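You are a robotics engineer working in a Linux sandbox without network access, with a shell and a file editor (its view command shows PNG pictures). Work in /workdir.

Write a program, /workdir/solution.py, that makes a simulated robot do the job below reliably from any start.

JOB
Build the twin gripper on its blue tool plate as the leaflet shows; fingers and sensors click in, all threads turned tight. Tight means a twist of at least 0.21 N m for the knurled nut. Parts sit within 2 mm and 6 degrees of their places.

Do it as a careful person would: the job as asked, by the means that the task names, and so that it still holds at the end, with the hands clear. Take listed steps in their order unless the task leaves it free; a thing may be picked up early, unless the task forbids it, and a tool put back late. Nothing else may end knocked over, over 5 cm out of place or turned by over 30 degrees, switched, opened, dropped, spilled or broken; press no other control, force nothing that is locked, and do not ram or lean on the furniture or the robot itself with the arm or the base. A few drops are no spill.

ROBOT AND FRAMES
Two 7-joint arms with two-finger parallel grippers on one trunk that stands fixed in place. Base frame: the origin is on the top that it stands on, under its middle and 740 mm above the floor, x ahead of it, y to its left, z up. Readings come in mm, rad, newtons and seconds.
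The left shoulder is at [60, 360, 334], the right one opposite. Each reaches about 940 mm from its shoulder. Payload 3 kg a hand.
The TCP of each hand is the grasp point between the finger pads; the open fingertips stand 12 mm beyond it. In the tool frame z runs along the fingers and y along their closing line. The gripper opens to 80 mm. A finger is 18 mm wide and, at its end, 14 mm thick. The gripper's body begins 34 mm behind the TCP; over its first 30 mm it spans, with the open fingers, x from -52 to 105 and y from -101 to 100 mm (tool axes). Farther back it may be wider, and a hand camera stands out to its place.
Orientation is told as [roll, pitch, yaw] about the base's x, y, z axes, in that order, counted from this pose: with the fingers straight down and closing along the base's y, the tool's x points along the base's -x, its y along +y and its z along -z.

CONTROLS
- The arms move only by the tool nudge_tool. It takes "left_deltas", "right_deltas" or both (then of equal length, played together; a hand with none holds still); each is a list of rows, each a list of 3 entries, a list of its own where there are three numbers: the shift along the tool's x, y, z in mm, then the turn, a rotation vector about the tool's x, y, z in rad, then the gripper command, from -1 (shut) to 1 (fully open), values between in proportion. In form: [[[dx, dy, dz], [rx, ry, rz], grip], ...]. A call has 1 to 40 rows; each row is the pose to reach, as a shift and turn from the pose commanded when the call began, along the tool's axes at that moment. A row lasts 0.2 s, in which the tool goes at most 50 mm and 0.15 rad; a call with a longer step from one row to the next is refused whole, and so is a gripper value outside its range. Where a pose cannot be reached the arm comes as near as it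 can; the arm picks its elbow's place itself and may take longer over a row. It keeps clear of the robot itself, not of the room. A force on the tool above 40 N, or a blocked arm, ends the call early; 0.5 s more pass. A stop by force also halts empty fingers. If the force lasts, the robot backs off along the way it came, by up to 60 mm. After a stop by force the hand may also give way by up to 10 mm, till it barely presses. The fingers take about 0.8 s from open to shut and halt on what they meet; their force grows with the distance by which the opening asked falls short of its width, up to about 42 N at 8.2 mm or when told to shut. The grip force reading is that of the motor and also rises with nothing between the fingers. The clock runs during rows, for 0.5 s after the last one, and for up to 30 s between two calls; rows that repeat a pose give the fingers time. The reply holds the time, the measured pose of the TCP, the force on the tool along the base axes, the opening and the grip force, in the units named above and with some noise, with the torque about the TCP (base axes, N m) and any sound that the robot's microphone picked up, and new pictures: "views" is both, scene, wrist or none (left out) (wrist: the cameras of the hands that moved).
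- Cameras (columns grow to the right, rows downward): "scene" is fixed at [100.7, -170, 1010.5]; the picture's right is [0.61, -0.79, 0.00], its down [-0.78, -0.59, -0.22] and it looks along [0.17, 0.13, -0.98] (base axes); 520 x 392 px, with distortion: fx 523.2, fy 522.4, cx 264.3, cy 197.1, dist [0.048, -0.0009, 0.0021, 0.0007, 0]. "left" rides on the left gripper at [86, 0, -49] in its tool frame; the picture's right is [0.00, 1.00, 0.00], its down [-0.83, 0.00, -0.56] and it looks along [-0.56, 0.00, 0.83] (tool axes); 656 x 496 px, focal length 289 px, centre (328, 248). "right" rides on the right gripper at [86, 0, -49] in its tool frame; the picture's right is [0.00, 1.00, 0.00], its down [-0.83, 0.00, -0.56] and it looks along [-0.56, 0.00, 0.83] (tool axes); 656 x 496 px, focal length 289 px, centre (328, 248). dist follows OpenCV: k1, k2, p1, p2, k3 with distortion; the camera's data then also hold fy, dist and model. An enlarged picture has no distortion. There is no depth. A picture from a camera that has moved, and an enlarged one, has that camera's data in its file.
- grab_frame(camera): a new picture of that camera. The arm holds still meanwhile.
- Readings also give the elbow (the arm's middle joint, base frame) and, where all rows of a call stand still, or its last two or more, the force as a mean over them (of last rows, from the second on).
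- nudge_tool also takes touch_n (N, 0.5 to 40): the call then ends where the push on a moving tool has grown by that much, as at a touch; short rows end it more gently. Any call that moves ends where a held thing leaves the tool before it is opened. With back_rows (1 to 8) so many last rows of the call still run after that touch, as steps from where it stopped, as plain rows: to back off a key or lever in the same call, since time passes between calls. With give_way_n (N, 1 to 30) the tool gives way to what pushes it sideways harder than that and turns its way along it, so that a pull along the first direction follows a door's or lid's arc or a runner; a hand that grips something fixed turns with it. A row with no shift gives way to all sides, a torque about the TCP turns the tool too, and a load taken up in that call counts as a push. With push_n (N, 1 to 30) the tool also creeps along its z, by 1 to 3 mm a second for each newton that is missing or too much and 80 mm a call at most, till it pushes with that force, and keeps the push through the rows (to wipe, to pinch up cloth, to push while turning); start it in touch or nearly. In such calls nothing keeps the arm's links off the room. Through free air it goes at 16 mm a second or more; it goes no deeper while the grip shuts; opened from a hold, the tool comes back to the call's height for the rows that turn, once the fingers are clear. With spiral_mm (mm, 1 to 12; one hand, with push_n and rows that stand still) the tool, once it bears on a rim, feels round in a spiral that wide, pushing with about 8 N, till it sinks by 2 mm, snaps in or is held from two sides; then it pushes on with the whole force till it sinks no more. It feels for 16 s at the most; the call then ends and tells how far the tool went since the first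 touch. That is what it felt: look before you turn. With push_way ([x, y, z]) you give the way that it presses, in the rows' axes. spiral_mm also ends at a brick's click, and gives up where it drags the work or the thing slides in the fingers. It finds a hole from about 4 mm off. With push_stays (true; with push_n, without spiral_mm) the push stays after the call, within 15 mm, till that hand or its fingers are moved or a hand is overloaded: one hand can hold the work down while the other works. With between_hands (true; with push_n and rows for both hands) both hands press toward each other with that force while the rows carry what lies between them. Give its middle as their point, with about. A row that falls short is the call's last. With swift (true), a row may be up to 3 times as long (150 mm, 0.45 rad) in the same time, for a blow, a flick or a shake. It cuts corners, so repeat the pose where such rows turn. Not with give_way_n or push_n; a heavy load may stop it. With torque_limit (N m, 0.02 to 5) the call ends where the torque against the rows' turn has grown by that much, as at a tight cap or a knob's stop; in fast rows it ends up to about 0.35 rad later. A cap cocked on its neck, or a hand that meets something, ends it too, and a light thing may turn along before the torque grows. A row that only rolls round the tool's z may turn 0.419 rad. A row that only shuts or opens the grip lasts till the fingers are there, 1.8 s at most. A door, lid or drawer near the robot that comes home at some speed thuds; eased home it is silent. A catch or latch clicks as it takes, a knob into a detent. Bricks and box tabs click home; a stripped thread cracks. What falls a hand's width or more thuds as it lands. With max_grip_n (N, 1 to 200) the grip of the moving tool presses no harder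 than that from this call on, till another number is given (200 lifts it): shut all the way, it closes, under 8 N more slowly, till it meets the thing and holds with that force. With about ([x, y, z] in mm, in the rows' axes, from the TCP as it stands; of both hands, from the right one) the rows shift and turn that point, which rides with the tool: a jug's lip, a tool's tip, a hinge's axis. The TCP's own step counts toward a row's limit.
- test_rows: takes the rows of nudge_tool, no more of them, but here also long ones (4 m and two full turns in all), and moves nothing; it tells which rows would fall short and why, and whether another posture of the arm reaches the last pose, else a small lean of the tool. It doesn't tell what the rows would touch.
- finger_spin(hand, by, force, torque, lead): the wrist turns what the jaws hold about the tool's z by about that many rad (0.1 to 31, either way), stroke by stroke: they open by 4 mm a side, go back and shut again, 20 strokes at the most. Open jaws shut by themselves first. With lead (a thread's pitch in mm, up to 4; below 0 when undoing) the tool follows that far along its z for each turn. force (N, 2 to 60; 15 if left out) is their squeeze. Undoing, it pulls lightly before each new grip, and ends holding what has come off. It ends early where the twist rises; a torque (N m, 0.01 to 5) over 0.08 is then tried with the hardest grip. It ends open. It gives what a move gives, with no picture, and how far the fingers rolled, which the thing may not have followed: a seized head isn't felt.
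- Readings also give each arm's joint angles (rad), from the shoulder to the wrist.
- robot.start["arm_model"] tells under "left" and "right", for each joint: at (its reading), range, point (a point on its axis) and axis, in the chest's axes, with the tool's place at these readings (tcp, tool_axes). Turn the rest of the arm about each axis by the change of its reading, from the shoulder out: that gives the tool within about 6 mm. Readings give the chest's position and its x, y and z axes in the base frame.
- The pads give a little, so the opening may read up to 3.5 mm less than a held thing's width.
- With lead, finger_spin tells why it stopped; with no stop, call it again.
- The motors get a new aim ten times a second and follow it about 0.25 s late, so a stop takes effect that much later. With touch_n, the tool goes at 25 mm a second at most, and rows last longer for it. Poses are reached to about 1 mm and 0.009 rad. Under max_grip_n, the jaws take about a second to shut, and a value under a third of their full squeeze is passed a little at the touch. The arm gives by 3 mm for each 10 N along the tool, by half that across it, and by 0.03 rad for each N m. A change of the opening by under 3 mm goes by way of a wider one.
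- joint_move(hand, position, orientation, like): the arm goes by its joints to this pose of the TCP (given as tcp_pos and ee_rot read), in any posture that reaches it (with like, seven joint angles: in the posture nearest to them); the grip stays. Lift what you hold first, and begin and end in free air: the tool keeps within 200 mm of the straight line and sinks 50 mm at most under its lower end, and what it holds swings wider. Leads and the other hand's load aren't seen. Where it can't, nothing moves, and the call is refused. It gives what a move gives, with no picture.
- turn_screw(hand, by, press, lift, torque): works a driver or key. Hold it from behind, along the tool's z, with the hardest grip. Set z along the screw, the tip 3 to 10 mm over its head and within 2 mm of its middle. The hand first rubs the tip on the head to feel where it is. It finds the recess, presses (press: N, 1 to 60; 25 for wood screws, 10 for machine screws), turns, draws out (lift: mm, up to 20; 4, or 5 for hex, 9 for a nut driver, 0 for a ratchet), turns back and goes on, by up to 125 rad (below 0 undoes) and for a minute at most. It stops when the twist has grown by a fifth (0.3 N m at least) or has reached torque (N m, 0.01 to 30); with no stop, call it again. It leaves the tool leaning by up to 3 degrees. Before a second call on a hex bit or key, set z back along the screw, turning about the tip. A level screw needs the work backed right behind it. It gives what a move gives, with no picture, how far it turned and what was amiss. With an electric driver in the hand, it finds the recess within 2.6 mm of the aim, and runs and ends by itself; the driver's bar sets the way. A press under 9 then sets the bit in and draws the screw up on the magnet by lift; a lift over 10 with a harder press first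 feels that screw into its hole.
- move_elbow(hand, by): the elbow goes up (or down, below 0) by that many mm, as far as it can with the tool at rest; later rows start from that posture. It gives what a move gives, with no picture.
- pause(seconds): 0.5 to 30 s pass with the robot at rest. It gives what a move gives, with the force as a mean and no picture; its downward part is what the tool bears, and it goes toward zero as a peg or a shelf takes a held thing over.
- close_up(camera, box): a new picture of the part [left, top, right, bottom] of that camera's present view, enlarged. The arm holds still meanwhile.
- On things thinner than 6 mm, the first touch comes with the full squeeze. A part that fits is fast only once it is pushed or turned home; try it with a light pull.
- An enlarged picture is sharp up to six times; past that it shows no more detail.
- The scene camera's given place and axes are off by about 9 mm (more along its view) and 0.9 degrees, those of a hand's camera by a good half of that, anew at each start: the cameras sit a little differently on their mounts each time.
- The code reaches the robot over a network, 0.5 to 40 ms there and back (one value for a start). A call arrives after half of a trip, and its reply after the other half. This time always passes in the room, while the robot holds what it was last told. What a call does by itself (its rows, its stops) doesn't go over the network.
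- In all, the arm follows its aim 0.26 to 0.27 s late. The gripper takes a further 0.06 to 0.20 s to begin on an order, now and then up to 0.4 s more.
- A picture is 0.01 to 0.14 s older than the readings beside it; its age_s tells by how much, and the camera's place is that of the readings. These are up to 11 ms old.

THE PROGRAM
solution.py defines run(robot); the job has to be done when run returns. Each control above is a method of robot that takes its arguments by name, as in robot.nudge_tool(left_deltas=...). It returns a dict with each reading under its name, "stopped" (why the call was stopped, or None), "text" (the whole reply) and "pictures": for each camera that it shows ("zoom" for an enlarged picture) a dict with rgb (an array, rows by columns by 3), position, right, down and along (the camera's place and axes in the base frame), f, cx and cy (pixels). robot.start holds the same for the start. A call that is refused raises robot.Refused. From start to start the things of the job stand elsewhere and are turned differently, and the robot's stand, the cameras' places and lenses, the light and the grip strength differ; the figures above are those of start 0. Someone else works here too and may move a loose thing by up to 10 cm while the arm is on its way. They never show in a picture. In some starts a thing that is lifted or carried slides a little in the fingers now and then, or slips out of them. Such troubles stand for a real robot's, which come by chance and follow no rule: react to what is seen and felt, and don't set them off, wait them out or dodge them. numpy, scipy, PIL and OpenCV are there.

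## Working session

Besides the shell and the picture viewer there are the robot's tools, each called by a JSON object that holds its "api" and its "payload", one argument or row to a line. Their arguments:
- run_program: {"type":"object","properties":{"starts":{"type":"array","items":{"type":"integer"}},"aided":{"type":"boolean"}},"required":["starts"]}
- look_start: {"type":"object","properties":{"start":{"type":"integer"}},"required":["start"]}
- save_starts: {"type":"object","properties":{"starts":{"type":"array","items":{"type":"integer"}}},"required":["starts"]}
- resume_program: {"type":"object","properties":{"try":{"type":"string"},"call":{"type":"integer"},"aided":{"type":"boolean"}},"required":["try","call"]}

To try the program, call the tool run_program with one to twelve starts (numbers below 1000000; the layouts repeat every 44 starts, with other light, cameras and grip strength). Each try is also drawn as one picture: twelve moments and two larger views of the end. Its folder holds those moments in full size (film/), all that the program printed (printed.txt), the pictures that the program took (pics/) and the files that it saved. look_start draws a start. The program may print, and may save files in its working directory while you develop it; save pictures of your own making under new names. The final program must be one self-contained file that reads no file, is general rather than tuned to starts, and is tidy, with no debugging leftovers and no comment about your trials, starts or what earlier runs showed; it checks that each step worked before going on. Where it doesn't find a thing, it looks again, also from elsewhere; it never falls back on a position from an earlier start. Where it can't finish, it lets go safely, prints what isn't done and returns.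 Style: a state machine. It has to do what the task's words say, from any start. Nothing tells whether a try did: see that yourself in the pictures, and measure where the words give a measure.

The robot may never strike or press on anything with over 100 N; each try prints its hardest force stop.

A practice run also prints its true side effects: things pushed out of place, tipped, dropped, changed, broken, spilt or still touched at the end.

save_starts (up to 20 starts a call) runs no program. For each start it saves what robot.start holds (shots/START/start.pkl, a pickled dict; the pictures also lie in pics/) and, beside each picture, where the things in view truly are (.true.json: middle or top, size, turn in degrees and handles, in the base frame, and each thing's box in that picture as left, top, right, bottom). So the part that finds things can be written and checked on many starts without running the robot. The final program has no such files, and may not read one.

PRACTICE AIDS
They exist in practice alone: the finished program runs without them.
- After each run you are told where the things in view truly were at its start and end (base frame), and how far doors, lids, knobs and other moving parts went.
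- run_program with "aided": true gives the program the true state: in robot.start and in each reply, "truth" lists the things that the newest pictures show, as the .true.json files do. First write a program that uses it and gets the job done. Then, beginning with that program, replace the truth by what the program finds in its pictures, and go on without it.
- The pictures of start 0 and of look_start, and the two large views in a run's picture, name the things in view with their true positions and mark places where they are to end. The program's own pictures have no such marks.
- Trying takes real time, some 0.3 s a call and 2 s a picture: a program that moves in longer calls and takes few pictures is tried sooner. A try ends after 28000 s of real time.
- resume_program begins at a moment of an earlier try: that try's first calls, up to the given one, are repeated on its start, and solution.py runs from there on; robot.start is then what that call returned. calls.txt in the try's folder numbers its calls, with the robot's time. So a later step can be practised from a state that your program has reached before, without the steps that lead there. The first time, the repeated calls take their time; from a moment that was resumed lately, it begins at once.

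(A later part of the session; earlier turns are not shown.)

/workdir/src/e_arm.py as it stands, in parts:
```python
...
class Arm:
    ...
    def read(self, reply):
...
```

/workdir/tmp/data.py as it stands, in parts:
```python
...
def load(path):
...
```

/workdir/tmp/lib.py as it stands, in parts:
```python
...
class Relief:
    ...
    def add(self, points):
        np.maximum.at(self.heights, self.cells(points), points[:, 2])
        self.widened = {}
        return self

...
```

```bash
cd /workdir && cat src/g_scene.py; cat tmp/sim.py
```

```text
# ---------------------------------------------------------------- what is on the table

@dataclass(eq=False)
class Slot:
    """Where one part belongs."""
    step: int       # in the leaflet
    kind: Kind
    place: tuple    # of the seated part, in the plate's frame
    depth: float    # how far the part goes in after it reaches the rim
    started: bool = False  # a part is in it, but not known to be home
    filled: bool = False
    twists: int = 0        # how often its nut has been turned hard

    def __str__(self):
        return f'the {self.kind.name} on the {"left" if self.place[0] < 0 else "right"}'


def leaflet():
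    """The parts in the leaflet's order; the plate's label is at -y."""
    return [Slot(step, kind, (52 * side + x, y, z), depth)
            for step, kind, (x, y, z), depth in (
                (2, BUSH, (0, 12, 3), 9), (3, BODY, (0, 12, 12), 15), (4, NUT, (0, -42, 20), 7),
                (5, SENSOR, (0, 47, 4), 8), (6, VEE, (-12.5, 12, 61), 9), (6, FLAT, (12.5, 12, 61), 9))
            for side in SIDES]


class Scene:
    """The plate with what is fitted to it, the loose parts and the fixtures."""
    AREA = (20, -880), (744, 460)
    ANY_WAY = (3, 3, 5, 0.15, 0.15, 0.15), (5, 3, 2, 1.2, 1)  # the freedom and the reaches of a fit that may lift and tip

    def __init__(self):
        self.slots = leaflet()
        self.plate = None
        self.loose, self.stands = [], []
        self.fixtures = self.headroom()
        self.open_mat = None
        self.doubt = None         # a place where things are not as expected
        self.missed = []          # the places where a thing did not show although it was expected
        self.refuted = []         # things that seemed to be there, but were not at a close look
        self.mishaps = []         # the places where a part could not be taken
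        self.dragged = np.eye(4)  # how far the robot has moved the plate, in the plate's own frame

    @staticmethod
    def headroom(*bounds):
        """A relief that covers anything which may stand on the table."""
        relief = Relief.of_room(*bounds)
        x, _ = Relief.places()
        np.maximum(relief.heights, np.where(x > 40, np.clip(1.75 * (x - 470), 125, 270), Relief.NOTHING),
                   out=relief.heights)
        return relief

    @property
    def things(self):
        return [self.plate] * bool(self.plate) + self.loose + self.stands

    def others(self, thing):
        return [other for other in self.things if other is not thing]

    def relief(self, *without):
        relief = Relief(self.fixtures.heights)
        for thing in self.things:
            if thing not in without:
                relief.add(thing.points)
        for slot in self.slots:
            if slot.started and slot not in without:
                relief.add(carry(shift(z=slot.depth) @ self.seat(slot), slot.kind.points))
        return relief

    def cover(self, height=60):
        """The relief with all of the table taken as filled to a height, since things may have been moved."""
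        return Relief(np.maximum(self.relief().heights, np.where(Relief.places()[0] > 40, height, Relief.NOTHING)))

    def due(self):
        """The open slots of the leaflet's next step."""
        step = min((slot.step for slot in self.slots if not slot.filled), default=None)
        return [slot for slot in self.slots if slot.step == step and not slot.filled]

    def seat(self, slot):
        return self.plate.pose @ shift(*slot.place)

    @contextlib.contextmanager
    def plate_at(self, pose):
        """Supposes for a while that the plate lay elsewhere."""
        before, self.plate.pose = self.plate.pose, pose
        yield
        self.plate.pose = before

    def mark(self, slot, filled):
        """Notes a slot's state; the plate's shape takes in the parts on it."""
        slot.filled, slot.started = filled, False
        shapes = [shape.moved(np.array(slot.place)) for slot in self.slots if slot.filled for shape in slot.kind.shapes]
        self.plate.kind = Kind(PLATE.name, PLATE.shapes + shapes, step=PLATE.step)

    def missing(self, kind):
        """How many parts of a kind are still needed but not known."""
        return (sum(slot.kind is kind and not (slot.filled or slot.started) for slot in self.slots)
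                - sum(thing.kind is kind for thing in self.loose))

    def rough_plate(self, views):
        """The largest blue patch on the table as a pose, or None."""
        volume = Volume(views, *self.AREA)
        blue = ndimage.binary_opening(volume.paint('blue', 12) > 0.4, np.ones((7, 7)))
        labels, count = ndimage.label(ndimage.binary_fill_holes(blue))
        sizes = np.bincount(labels[labels > 0], minlength=count + 1)
        if sizes.max() * Relief.CELL ** 2 < 9000:
            return None
        middle, size, angle = cv2.minAreaRect(volume.places[labels == sizes.argmax()].astype(np.float32))
        return shift(*middle) @ turn(np.radians(angle + 90 * (size[0] < size[1])) * Z)

    def calibrate(self, arm, views, rough):
        """Finds how a hand's camera sits on its mount, and the plate with it; tells whether that worked."""
        results = []
        for start in (rough, rough @ turn(np.pi * Z)):
            def plate(numbers):
                return start @ twist([*numbers[6:8], 0, 0, 0, numbers[8]])

            def as_seen(numbers, view):
                return view.pose @ inverse(twist(numbers[:6])) @ inverse(view.pose) @ plate(numbers)

            arm.mount = np.eye(4)
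            numbers = fit(PLATE, views, as_seen, [6, 6, 12, 0.015, 0.015, 0.015, 8, 8, 0.06],
                          [18, 14, 10, 8, 5, 3, 2, 1.2, 1, 1])
            arm.mount = twist(numbers[:6])
            results.append((Thing(PLATE, plate(numbers), rate(PLATE, plate(numbers), views) or 0.0), arm.mount))
        best, arm.mount = max(results, key=lambda result: result[0].rating)
        if best.rating > FOUND:
            self.plate = best
        return best.rating > FOUND

    def find_stands(self, volume):
        for kind in (FINGER_STAND, SENSOR_STAND):
            found = [refine(guess, volume.views, self.things) for guess in volume.candidates(kind, kind.rests[0], 4)]
            found = [stand for stand in found if stand.rating > FOUND
                     and all(stand.overlap(thing) < 0.2 for thing in self.things)]
            self.stands += sorted(found, key=lambda stand: -stand.rating)[:1]

    def in_hole(self, kind, seat, depth, views):
        """The part that may be in a hole, at the height at which it fits the pictures best."""
        return max((refine(Thing(kind, shift(z=height) @ seat), views, self.things,
                           (0.1, 0.1, 3, 0, 0, 0), (3, 2, 1, 0.7)) for height in spread(0, depth, 4)),
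                   key=lambda thing: thing.rating - 0.1 * (thing.pose[2, 3] < seat[2, 3] - 2))

    def search(self, volume, kinds=PARTS):
        """Looks for the missing parts in their slots, plainly on the table, then in any pose; returns the loose ones."""
        for slot in self.due():
            if self.missing(slot.kind) > 0 and not slot.started:
                slot.started = self.in_hole(slot.kind, self.seat(slot), slot.depth, volume.views).rating > 0.65
        found, known, blobs = [], len(self.loose), volume.blobs(self.open_mat)

        def rank(thing):
            return self.trust(thing) + 0.1 * any(np.linalg.norm(thing.middle[:2] - blob) < 12 for blob in blobs)

        for finds, least in ((self.plain_finds, PLAIN), (self.finds_at_blobs, PLAIN), (self.finds_on_plate, PLAIN),
                             (self.odd_finds, FOUND - 0.05)):
            found += [thing for kind in kinds if self.missing(kind) > 0 for thing in finds(kind, volume)]
            for thing in sorted(found, key=rank, reverse=True):
                if self.trust(thing) > least and self.missing(thing.kind) > 0 and self.has_room(thing):
                    self.loose.append(thing)
        return self.loose[known:]

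    def trust(self, thing):
        """A thing's rating, less where a close look has shown such a thing not to be."""
        return thing.rating - 0.1 * sum(other.kind is thing.kind and np.linalg.norm(other.middle - thing.middle) < 25
                                        for other in self.refuted)

    def plain_finds(self, kind, volume, level=0.0, count=4):
        """What looks like such a part lying flat at a level, or a little raised if that fits clearly better."""
        guesses = (filter(self.has_room, volume.candidates(kind, shift(z=level) @ rest, 12)) for rest in kind.rests)
        for guess in [guess for some in guesses for guess in itertools.islice(some, count)]:
            flat = refine(guess, volume.views, self.things)
            if flat.rating > FOUND:
                raised = refine(flat, volume.views, self.things, *self.ANY_WAY)
                yield raised if raised.rating > flat.rating + 0.04 and raised.points[:, 2].min() > -1.5 else flat

    def finds_at_blobs(self, kind, volume):
        """The best ways to explain by such a part what else there is on the mat."""
        for place in volume.blobs(self.open_mat):
            yield from self.plain_finds(kind, volume.near(place, kind.radius + 10), count=2)
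            for yaw in circle(12 if kind.rounded else 0):
                yield refine(Thing(kind, shift(*place) @ turn(yaw * Z) @ kind.rests[1]), volume.views, self.things,
                             (4, 4, 0, 0, 0, 0.25), (4, 3, 2, 1.2, 1))

    def finds_on_plate(self, kind, volume):
        return list(filter(self.on_plate, self.plain_finds(kind, volume.near(self.plate.middle, 110), 12)))

    def on_plate(self, thing, margin=1.0):
        return PLATE.holds(carry(inverse(self.plate.pose), [thing.middle * (1, 1, 0)]), margin)[0]

    def odd_finds(self, kind, volume):
        """What looks like such a part leaning on something or lying on top of it."""
        relief, tried = self.relief(), []
        parts = self.loose + [Thing(slot.kind, self.seat(slot)) for slot in self.slots if slot.filled or slot.started]
        alike = [part for part in parts if part.kind is kind or (kind is BUSH and part.kind in CLICKING)]

        def possible(thing):
            """Whether it rests on something, and is more than the image of a known part behind it."""
            lowest, middle = thing.points[:, 2].min(), thing.middle
            return (self.has_room(thing) and lowest > -4 and min(lowest, relief.clearance(thing.points, (14,))) < 10
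                    and sum(view.sees([middle])[0] * (1 if view.sees(2 * middle[None] - view.eye, alike)[0] else -1)
                            for view in volume.views) > 0)

        def likeliest(things):
            return filter(possible, sorted(things, key=lambda thing: -thing.rating))

        hints = likeliest(guess for height in (0, 10, 20, 36, 70)[:5 if kind in CLICKING else 3] for rest in kind.rests
                          for guess in volume.candidates(kind, shift(z=height) @ rest, 6))
        hints = (hint for hint in hints if all(np.linalg.norm((hint.middle - old) * (1, 1, 0.3)) > 15 for old in tried))
        for hint in itertools.islice(hints, 3):
            tried.append(hint.middle)
            near = volume.near(hint.middle, kind.radius + 16)
            guesses = likeliest(guess for attitude in kind.attitudes for rise in (-7, 0, 7)
                                for guess in near.candidates(kind, shift(z=hint.middle[2] + rise) @ attitude, 1))
            for thing in likeliest(refine(guess, volume.views, self.things, *self.ANY_WAY)
                                   for guess in itertools.islice(guesses, 14)):
                yield Thing(kind, thing.pose, thing.rating - 0.02)  # so free a fit is flattered
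                if thing.rating > PLAIN and self.missing(kind) == 1:
                    return

    def track(self, views, focus=None, held=()):
        """Checks the things in view; fits the one in focus anew, and forgets those that are gone."""
        for thing in [thing for thing in self.things if thing is focus or thing not in self.stands]:
            others = self.others(thing) + list(held)
            corners, share = carry(thing.pose, thing.kind.coarse), 0.6 if thing in self.loose else 0.1
            near = [view for view in views if view.scale(thing.middle) > 0.7 and view.sees(corners, others).mean() > share]
            rating = rate(thing.kind, thing.pose, near, others) if near else None
            enough = np.clip(thing.rating - 0.12, FOUND - 0.12, FOUND) if thing in self.loose else FOUND
            if rating is None or (thing is not focus and rating > enough):
                continue
            seen = refine(thing, near, others)
            if seen.rating < PLAIN:
                wider = refine(thing, near, others, (8, 8, 0, 0, 0, 0.2), (12, 8, 5, 3, 2, 1.2, 1))
                seen = wider if wider.rating > seen.rating + 0.03 else seen
            if seen.rating > enough:
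                thing.pose, thing.rating = seen.pose, seen.rating
                continue
            refound = sum(np.linalg.norm(thing.middle - place) < 8 for place in self.missed)  # so it is just hard to see
            gone = refound < 2 or not thing.plain if thing is focus else seen.rating < enough - 0.15 and not refound
            if gone and thing not in self.stands:
                self.lose(thing)

    def lose(self, thing):
        self.doubt = thing.middle
        self.missed.append(thing.middle)
        if thing is self.plate:
            self.plate.rating = 0.0
        elif thing in self.loose:
            self.loose.remove(thing)

    def find_plate(self, volume):
        """Looks for the plate after it has been moved."""
        found = [refine(Thing(guess.kind, pose), volume.views, (), (6, 6, 0, 0, 0, 0.08), (10, 6, 3, 2, 1.2, 1))
                 for guess in volume.candidates(self.plate.kind, np.eye(4), 3)
                 for pose in (guess.pose, guess.pose @ turn(np.pi * Z))]
        for seen in found:
            if seen.rating > max(FOUND, self.plate.rating):
                self.plate.pose, self.plate.rating = seen.pose, seen.rating

    def has_room(self, thing):
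        """Whether a thing can be there; it may stick in one of the plate's holes."""
        in_the_open = self.open_mat is None or self.open_mat[Relief.cells(thing.middle)]
        return in_the_open and all(thing.overlap(other) < (0.45 if other is self.plate and thing.kind is BUSH else 0.2)
                                   for other in self.things)

    def map_fixtures(self, volume):
        """Maps what is neither mat nor a known thing: leaflets in front, tall blocks, and low clutter."""
        x, y = np.moveaxis(volume.places, -1, 0)
        mat, known = volume.paint('mat', 0), Relief().add(np.vstack([thing.points for thing in self.things]))
        bare = ndimage.binary_opening(mat > 0.5, np.ones((9, 9)))
        bounds = y[bare].min(), max(x[bare].max(), 700)
        on_table = (y > y[bare].min()) & (x < x[bare].max())

        def covered(margin, width):
            cells = ndimage.binary_fill_holes((mat < 0.15) & on_table & (x > 150)) & (known.widen(margin)[volume.window] < 0)
            return ndimage.maximum_filter(ndimage.minimum_filter(cells, width), width)

        def lengths(cells):
            patches = ndimage.label(cells)[0]
            return Relief.CELL * np.take([0] + [max(patches[box].shape) for box in ndimage.find_objects(patches)], patches)

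        blocks, clutter = covered(4, 21), lengths(covered(24, 5)) > 100
        blocks |= np.cumsum(blocks & (x > 440), axis=0) > 10
        behind_front = Relief.CELL * np.cumsum(ndimage.maximum_filter1d(blocks & (x > 440), 21, axis=1), axis=0)
        tops = np.where(x > 440, np.minimum(2 * behind_front + 8, 270), np.clip(0.87 * lengths(blocks), 73, 110))
        heights = np.select([blocks, clutter], [tops, 40], Relief.NOTHING)
        self.fixtures = self.headroom(*bounds)
        self.fixtures.heights[volume.window] = np.maximum(Relief.of_room(*bounds).heights[volume.window], heights)
        self.open_mat = np.zeros(Relief.SIZE, bool)
        self.open_mat[volume.window] = on_table & ~blocks & ~clutter
# planner-only simulation on saved scenes: N (tmp/scenes/N.pkl) or a path
from data import *
ALL={k.name:k for k in PARTS+(PLATE,FINGER_STAND,SENSOR_STAND)}
def make(n):
    d=pickle.load(open(n if '/' in n else f'/workdir/tmp/scenes/{n}.pkl','rb'))
    f=Fake(); f.start=d['start']; arms=[Arm(f,x) for x in('left','right')]; arms[0].other,arms[1].other=arms[1],arms[0]
    S=Scene(); S.fixtures=Relief(np.maximum(d["heights"],np.where(np.hypot(Relief.places()[0]-60,abs(Relief.places()[1])-360)<99,225,-100)).astype(np.float32)); S.open_mat=d['open_mat']; T=[Thing(ALL[k],p) for k,p in d['things']]
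    S.plate=T[0]; S.loose=[t for t in T if t.kind in PARTS]; S.stands=[t for t in T[1:] if t.kind not in PARTS]
    for sl,(f,s) in zip(S.slots,d.get('slots',())):
        if f: S.mark(sl,True)
        sl.started=s
    return [a for a in arms if a.side in d.get('arms',('left','right'))],S
if __name__=='__main__':
  for n in sys.argv[1:]:
    arms,S=make(n); P=Planner(S,arms); out=[]; t0=time.time(); slow=0; RT=0
    for a in arms: a.joints=Kinematics.PARKED.copy()
    while S.due() and len(out)<20:
        t1=time.time(); pick,place=P.next_move(S.due()); slow=max(slow,time.time()-t1)
        if not pick:
            sl=S.due()[0]; th=min([t for t in S.loose if t.kind is sl.kind],key=lambda t:len(P.picks(t,S.relief(t),grasps(t.kind))))
            out.append(f'STUCK({sl},picks {len(P.picks(th,S.relief(th),grasps(th.kind)))} at {th.middle.round()})'); S.loose.remove(th); S.mark(sl,True); continue
        legs=''; t2=time.time()
        def go(a,q):
            global legs
            if abs(a.joints-q).max()>0.01:
                r=a.route(q,S.cover(),[]); legs+=str(len(r)) if r else '!'
                if not r: pickle.dump((a.side,a.joints,q,a.other.joints,a.width,a.load,S.cover().heights,n),open(f'/workdir/tmp/fail_{int(time.time()*10)%100000}.pkl','wb'))
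                a.joints=q
        a=pick.arm; a.width=pick.opening; go(a.other,Kinematics.PARKED); go(a,pick.hover); a.width=pick.grasp.width; a.load=carry(inverse(pick.grasp.pose),pick.thing.kind.coarse); go(a,place.hover); a.load=NO_POINTS; RT+=time.time()-t2
        if place.slot and place.slot.filled:
            g=place.pose@shift(*-np.array(place.slot.place)); S.dragged=S.dragged@inverse(S.plate.pose)@g; out.append(f'DRAG{(g-S.plate.pose)[:2,3].round()}'); S.plate.pose=g; continue
        S.loose.remove(pick.thing); tilt=np.degrees(np.arccos(-np.clip((pick.pose@pick.grasp.pose)[2,2],-1,1)))
        out.append(f"{pick.arm.side[0]}{pick.thing.kind.name.split()[-1 if 'finger' not in pick.thing.kind.name else 0][:3]}{'' if place.slot else '>stand' if place.holder else '>set'}{f'L{np.degrees(pick.grasp.lean):.0f}' if pick.grasp.lean>.01 else ''}:{pick.merit*100:.0f}/{place.merit*100:.0f}"+(f's{np.degrees(place.stroke):.0f}' if place.stroke else '')+'|'+legs)
        if len(sys.argv)<3: print(out[-1],round(time.time()-t1,1),flush=True)
        if place.slot: S.mark(place.slot,True)
        else: S.loose.append(Thing(pick.thing.kind,place.pose))
    print(n,f'{time.time()-t0:.0f}s/{slow:.0f}s/{RT:.0f}s',' '.join(out),flush=True)
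```

```bash
cd /workdir && cat dev_record.py dev_log.py exp_drop.py tmp/ed.py tmp/t105.py; ls runs | tail -15
```

```text
# ---------------------------------------------------------------- development only
import pickle, time, traceback
np.set_printoptions(suppress=True, precision=2, linewidth=200)


class Recorder:
    def __init__(self, robot):
        self.robot, self.start, self.Refused, self.log = robot, robot.start, robot.Refused, []
        self.last = dict(robot.start)
        self.log.append(('start', {}, self.pack(robot.start), ''))
        self.tag = ''

    def pack(self, reply):
        out = dict(reply)
        out['pictures'] = {k: {**p, 'rgb': cv2.imencode('.png', p['rgb'])[1].tobytes()} for k, p in (reply.get('pictures') or {}).items()}
        return out

    def __getattr__(self, name):
        def call(**kw):
            try:
                reply = getattr(self.robot, name)(**kw)
            except self.Refused as x:
                self.log.append((name, kw, str(x), self.tag))
                raise
            self.log.append((name, kw, self.pack(reply), self.tag))
            self.last.update(reply)
            return reply
        return call

    def save(self):
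        pickle.dump(self.log, open('log.pkl', 'wb'))


CAP = 3000
LOG = open('log.txt', 'w')
HIST = []; HOLDS = []
def note(*a): print(*a, file=LOG, flush=True)
def sixs(p): v = untwist(p); return f'{v[:3]} {np.degrees(v[3:]).round(1)}'

import fcntl
@contextlib.contextmanager
def slot_lock():
    try: files = [open(f'/tmp/devlock{i}', 'a') for i in range(3)]
    except OSError:
        yield; return
    got = None
    while not got:
        for f in files:
            try: fcntl.flock(f, fcntl.LOCK_EX | fcntl.LOCK_NB); got = f; break
            except OSError: pass
        else: time.sleep(1)
    try: yield
    finally:
        for f in files: f.close()

def run(robot):
    robot = Recorder(robot)
    b = Builder(robot)
    t00 = time.time(); events = []
    def true_near(kind, mid):
        return min((t for t in robot.last.get('truth') or [] if t['name'] == kind.name), key=lambda t: np.linalg.norm(t['centre'] - mid), default=None)
    step0 = b.step
    def step(state):
        robot.tag = state.__name__; t0 = time.time()
        note(f'== {state.__name__} call {len(robot.log)} t={robot.last["t"]:.0f} real={t0-t00:.0f} cpu={time.process_time():.0f}')
        if t0 - t00 > CAP: note('   !! CAP'); events.append('CAP'); return None
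        if state.__name__ in ('choose', 'inspect', 'finish', 'find'):
            S = b.scene
            d = (dict(start={k: v for k, v in robot.start.items() if k != 'pictures'}, things=[(t.kind.name, t.pose) for t in S.things], heights=S.fixtures.heights, open_mat=S.open_mat,
                             slots=[(s.filled, s.started) for s in S.slots], arms=[a.side for a in b.planner.arms], dragged=S.dragged))
            pickle.dump(d, open('scene.pkl' if b.moves == 0 else 'last.pkl', 'wb'))
            HIST.append((len(robot.log), state.__name__, d['things'], d['slots'])); pickle.dump(HIST, open('hist.pkl', 'wb'))
        if state.__name__ in ('take_stock', 'find0'):
            with slot_lock(): nxt = step0(state)
        else: nxt = step0(state)
        if state.__name__ == 'choose' and nxt == b.approach:
            p, q = b.pick, b.place
            note(f'   PLAN {p.arm.side} {p.thing.kind.name} at {p.thing.middle.round()} up{p.thing.pose[2,2]:.1f} lean {np.degrees(p.grasp.lean):.0f} w{p.grasp.width} open {p.opening} m{p.merit:.2f} q{p.hover.round(1)} -> {q.slot or ("stand" if q.holder else q.pose[:2,3].round())} m{q.merit:.2f} stroke {np.degrees(q.stroke):.0f} cpu {time.time()-t0:.0f}')
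        if state.__name__ in ('take_stock', 'find') or (state.__name__ == 'confirm' and nxt != b.choose):
            note('   stock', ' '.join(f'{t.kind.name.replace(" finger", "").split()[-1]}{t.rating:.2f}' for t in b.scene.things), 'missing', [k.name for k in PARTS if b.scene.missing(k) > 0], [(t['centre'], t['tilt']) for t in robot.last.get('truth') or [] if any(k.name == t['name'] and b.scene.missing(k) > 0 for k in PARTS)])
        if state.__name__ == 'calibrate':
            pickle.dump({a.side: a.mount for a in b.planner.arms}, open('mounts.pkl', 'wb'))
            note('   mounts', [(a.side, sixs(a.mount)) for a in b.planner.arms])
        return nxt
    b.step = step
    play0 = Arm.play
    def play(arm, rows, **kw):
        ok = play0(arm, rows, **kw)
        tail = [l for l in arm.text.split('chest axes')[-1].split('\n')[1:] if not l.startswith('stop') and 'head pan' not in l and 'head tilt' not in l]
        if robot.tag in ('insert', 'start_nut', 'screw', 'tighten', 'release', 'set_down', 'press', 'drag', 'rake') or tail or (arm.stopped):
            rel = ''
            if b.place: rel = ('part-place ' + str(((arm.pose @ b.held) - b.place.pose)[:3, 3].round(1))) if b.held is not None else 'tool ' + str((lambda v: np.r_[v[:3], 57.3 * v[3:]].round(1))(untwist(inverse(b.place.pose @ b.pick.grasp.pose) @ arm.pose)))
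            note(f'   mv#{len(robot.log)-1}', ' '.join(f'{k[:5]}{v:.3g}' for k, v in kw.items() if k != 'push_way'), rel, 'F', arm.force.round(1), f'w{arm.width:.1f} sq{arm.squeeze:.0f}', (arm.stopped or '').replace('stopped in ', '').replace(' hand)', ')').replace('the force on the tool changed by as much as', 'touch')[:50], *[l[:70] for l in tail])
        return ok
    Arm.play = play
    hold0 = b.sight_hold
    def sight_hold(view):
        r = hold0(view)
        v = untwist(b.held @ inverse(b.gripped)); mid = carry(view.tool @ b.held, [b.kind.middle])[0]; tr = true_near(b.kind, mid)
        HOLDS.append((len(robot.log) - 1, b.kind.name, b.gripped, b.held, b.tries, b.pick.grasp.lean, b.pick.grasp.width, tr, robot.tag)); pickle.dump(HOLDS, open('holds.pkl', 'wb'))
        note(f'      hold {np.r_[v[:3], v[3:] * 57.3].round(1)} s={r:.2f}', f'true-est {(tr["centre"] - mid).round(1)} tilt {tr["tilt"]}' if tr else '')
        return r
    b.sight_hold = sight_hold
    follow0 = b.follow_holder
    def follow_holder(view, part):
        h = b.place.holder; p0 = h.pose
        try: follow0(view, part)
        finally:
            v = untwist(inverse(p0) @ h.pose)
            note(f'      {h.kind.name[-5:]} d {v[:2].round(1)} {v[5] * 57.3:.1f} r={h.rating:.2f}')
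    b.follow_holder = follow_holder
    hole0 = Scene.in_hole
    def in_hole(s, kind, seat, depth, views):
        t = hole0(s, kind, seat, depth, views); tr = true_near(kind, t.middle)
        note(f'      seated {kind.name} dz {t.pose[2, 3] - seat[2, 3]:.2f} r={t.rating:.2f}', f'true {tr["foot_top_z"]} yaw {tr["yaw"]} off {np.linalg.norm((tr["centre"] - t.middle)[:2]):.0f}' if tr else '')
        return t
    Scene.in_hole = in_hole
    lose0 = Scene.lose
    def lose(s, thing):
        tr = true_near(thing.kind, thing.middle)
        note('   LOST', thing.kind.name, thing.middle.round(), f'true {tr["centre"]} tilt {tr["tilt"]}' if tr else '')
        lose0(s, thing)
    Scene.lose = lose
    import builtins
    def say(*a, **k):
        if 'file' not in k: note('   ..' if str(a[0]).startswith('not done') else '   !!', *a)
        else: builtins.print(*a, **k)
    globals()['print'] = say
    try:
        b.run()
    except Exception:
        note(traceback.format_exc()); builtins.print(traceback.format_exc()[-150:])
    robot.save()
    builtins.print(f'filled {sum(s.filled for s in b.scene.slots)} moves {b.moves} troubles {b.troubles} real={time.time()-t00:.0f} cpu={time.process_time():.0f}', *events)


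deliver0 = Builder.deliver
def deliver(self):
    if not hasattr(self, 'rng'):
        self.rng = np.random.default_rng(int(abs(self.scene.plate.pose[0, 3]) * 1000)); self.drops = set(self.rng.choice(np.arange(1, 14), 2, replace=False).tolist())
    if self.moves in self.drops:
        self.drops.remove(self.moves); arm = self.arm
        self.check_hold()
        route = arm.route(self.place.hover, self.scene.cover(), [])
        if route:
            for q in route[:-1]: arm.jump(q)
            share = self.rng.uniform(0.85, 1) if self.rng.random() < 0.3 else self.rng.uniform(0.1, 0.9)
            arm.jump(arm.joints + share * (route[-1] - arm.joints))
            note('   !! TESTDROP', self.kind.name, arm.pose[:3, 3].round())
            arm.move(opening=self.pick.grasp.width + 20, rest=1); arm.move(opening=0)
            arm.travel(self.place.hover, self.scene.cover())
    return deliver0(self)
Builder.deliver = deliver
def _p(path): return '/workdir/src/'+path+('' if path.endswith('.py') else '.py')
def sub(path, old, new, count=1):
    s=open(_p(path)).read(); assert s.count(old)>=1, (path, old[:70]); open(_p(path),'w').write(s.replace(old,new,count))
def between(path, start, end, new):
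    s=open(_p(path)).read(); a=s.index(start); b=s.index(end,a) if end else len(s); open(_p(path),'w').write(s[:a]+new+s[b:])
import pickle,glob,sys
out=[]
for d in sorted(glob.glob('/workdir/runs/'+sys.argv[1]+'_start*')):
    try: L=pickle.load(open(d+'/log.pkl','rb'))
    except Exception: continue
    h=' '.join(l for n,kw,r,t in L if isinstance(r,dict) for l in r['text'].split('\n') if l.startswith('heard'))
    p=open(d+'/printed.txt').read().split()
    out.append(f"{d.split('start')[-1]}:{h.count('snap')}-{h.count('pop')}"+('' if p[1:2]==['12'] else f'(f{p[1]})'))
print(*out)
034_start305
034_start307
034_start346
035_start363
035_start364
035_start367
035_start369
035_start370
035_start371
035_start387
035_start388
035_start389
035_start391
035_start392
035_start395
```

```bash
cd /workdir && rm -rf tmp/src035 && cp -r src tmp/src035 && cd tmp && cat > t106.py <<'E'
import pickle,glob,sys,collections
C=collections.Counter(); P=collections.Counter(); ex=set()
for d in sorted(glob.glob('/workdir/runs/03[1-5]_start*')):
    try: L=pickle.load(open(d+'/log.pkl','rb'))
    except Exception: continue
    for n,kw,r,t in L:
        if isinstance(r,dict):
            for l in r['text'].split('\n'):
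                if l.startswith('heard'):
                    C[n,t,'snap' in l,'pop' in l]+=1
                    if 'snap' in l or 'pop' in l: ex.add(l[:80])
    txt=open(d+'/log.txt').read().split('== ')
    seq=''
    for b in txt:
        k=b.split(' ')[0]
        if k=='press': seq+='S' if 'snap' in b else 'p'
        elif k=='choose' and seq: P[seq]+=1; seq=''
for k,v in sorted(C.items()): print(k,v)
print(P); print(list(ex)[:12])
E
timeout 550 python t106.py
```

```text
('joint_move', 'deliver', False, False) 8
('joint_move', 'deliver', False, True) 1
('nudge_tool', 'deliver', False, False) 10
('nudge_tool', 'grip', False, True) 1
('nudge_tool', 'insert', False, True) 5
('nudge_tool', 'insert', True, False) 293
('nudge_tool', 'insert', True, True) 3
('nudge_tool', 'press', False, True) 1
('nudge_tool', 'press', True, False) 1
('nudge_tool', 'release', False, False) 1
('nudge_tool', 'release', False, True) 1
('pause', 'recover', False, False) 1
Counter({'p': 4, 'pS': 1, 'pp': 1})
['heard: pop', 'heard: snap, pop', 'heard: snap', 'heard: pop, snap']
```

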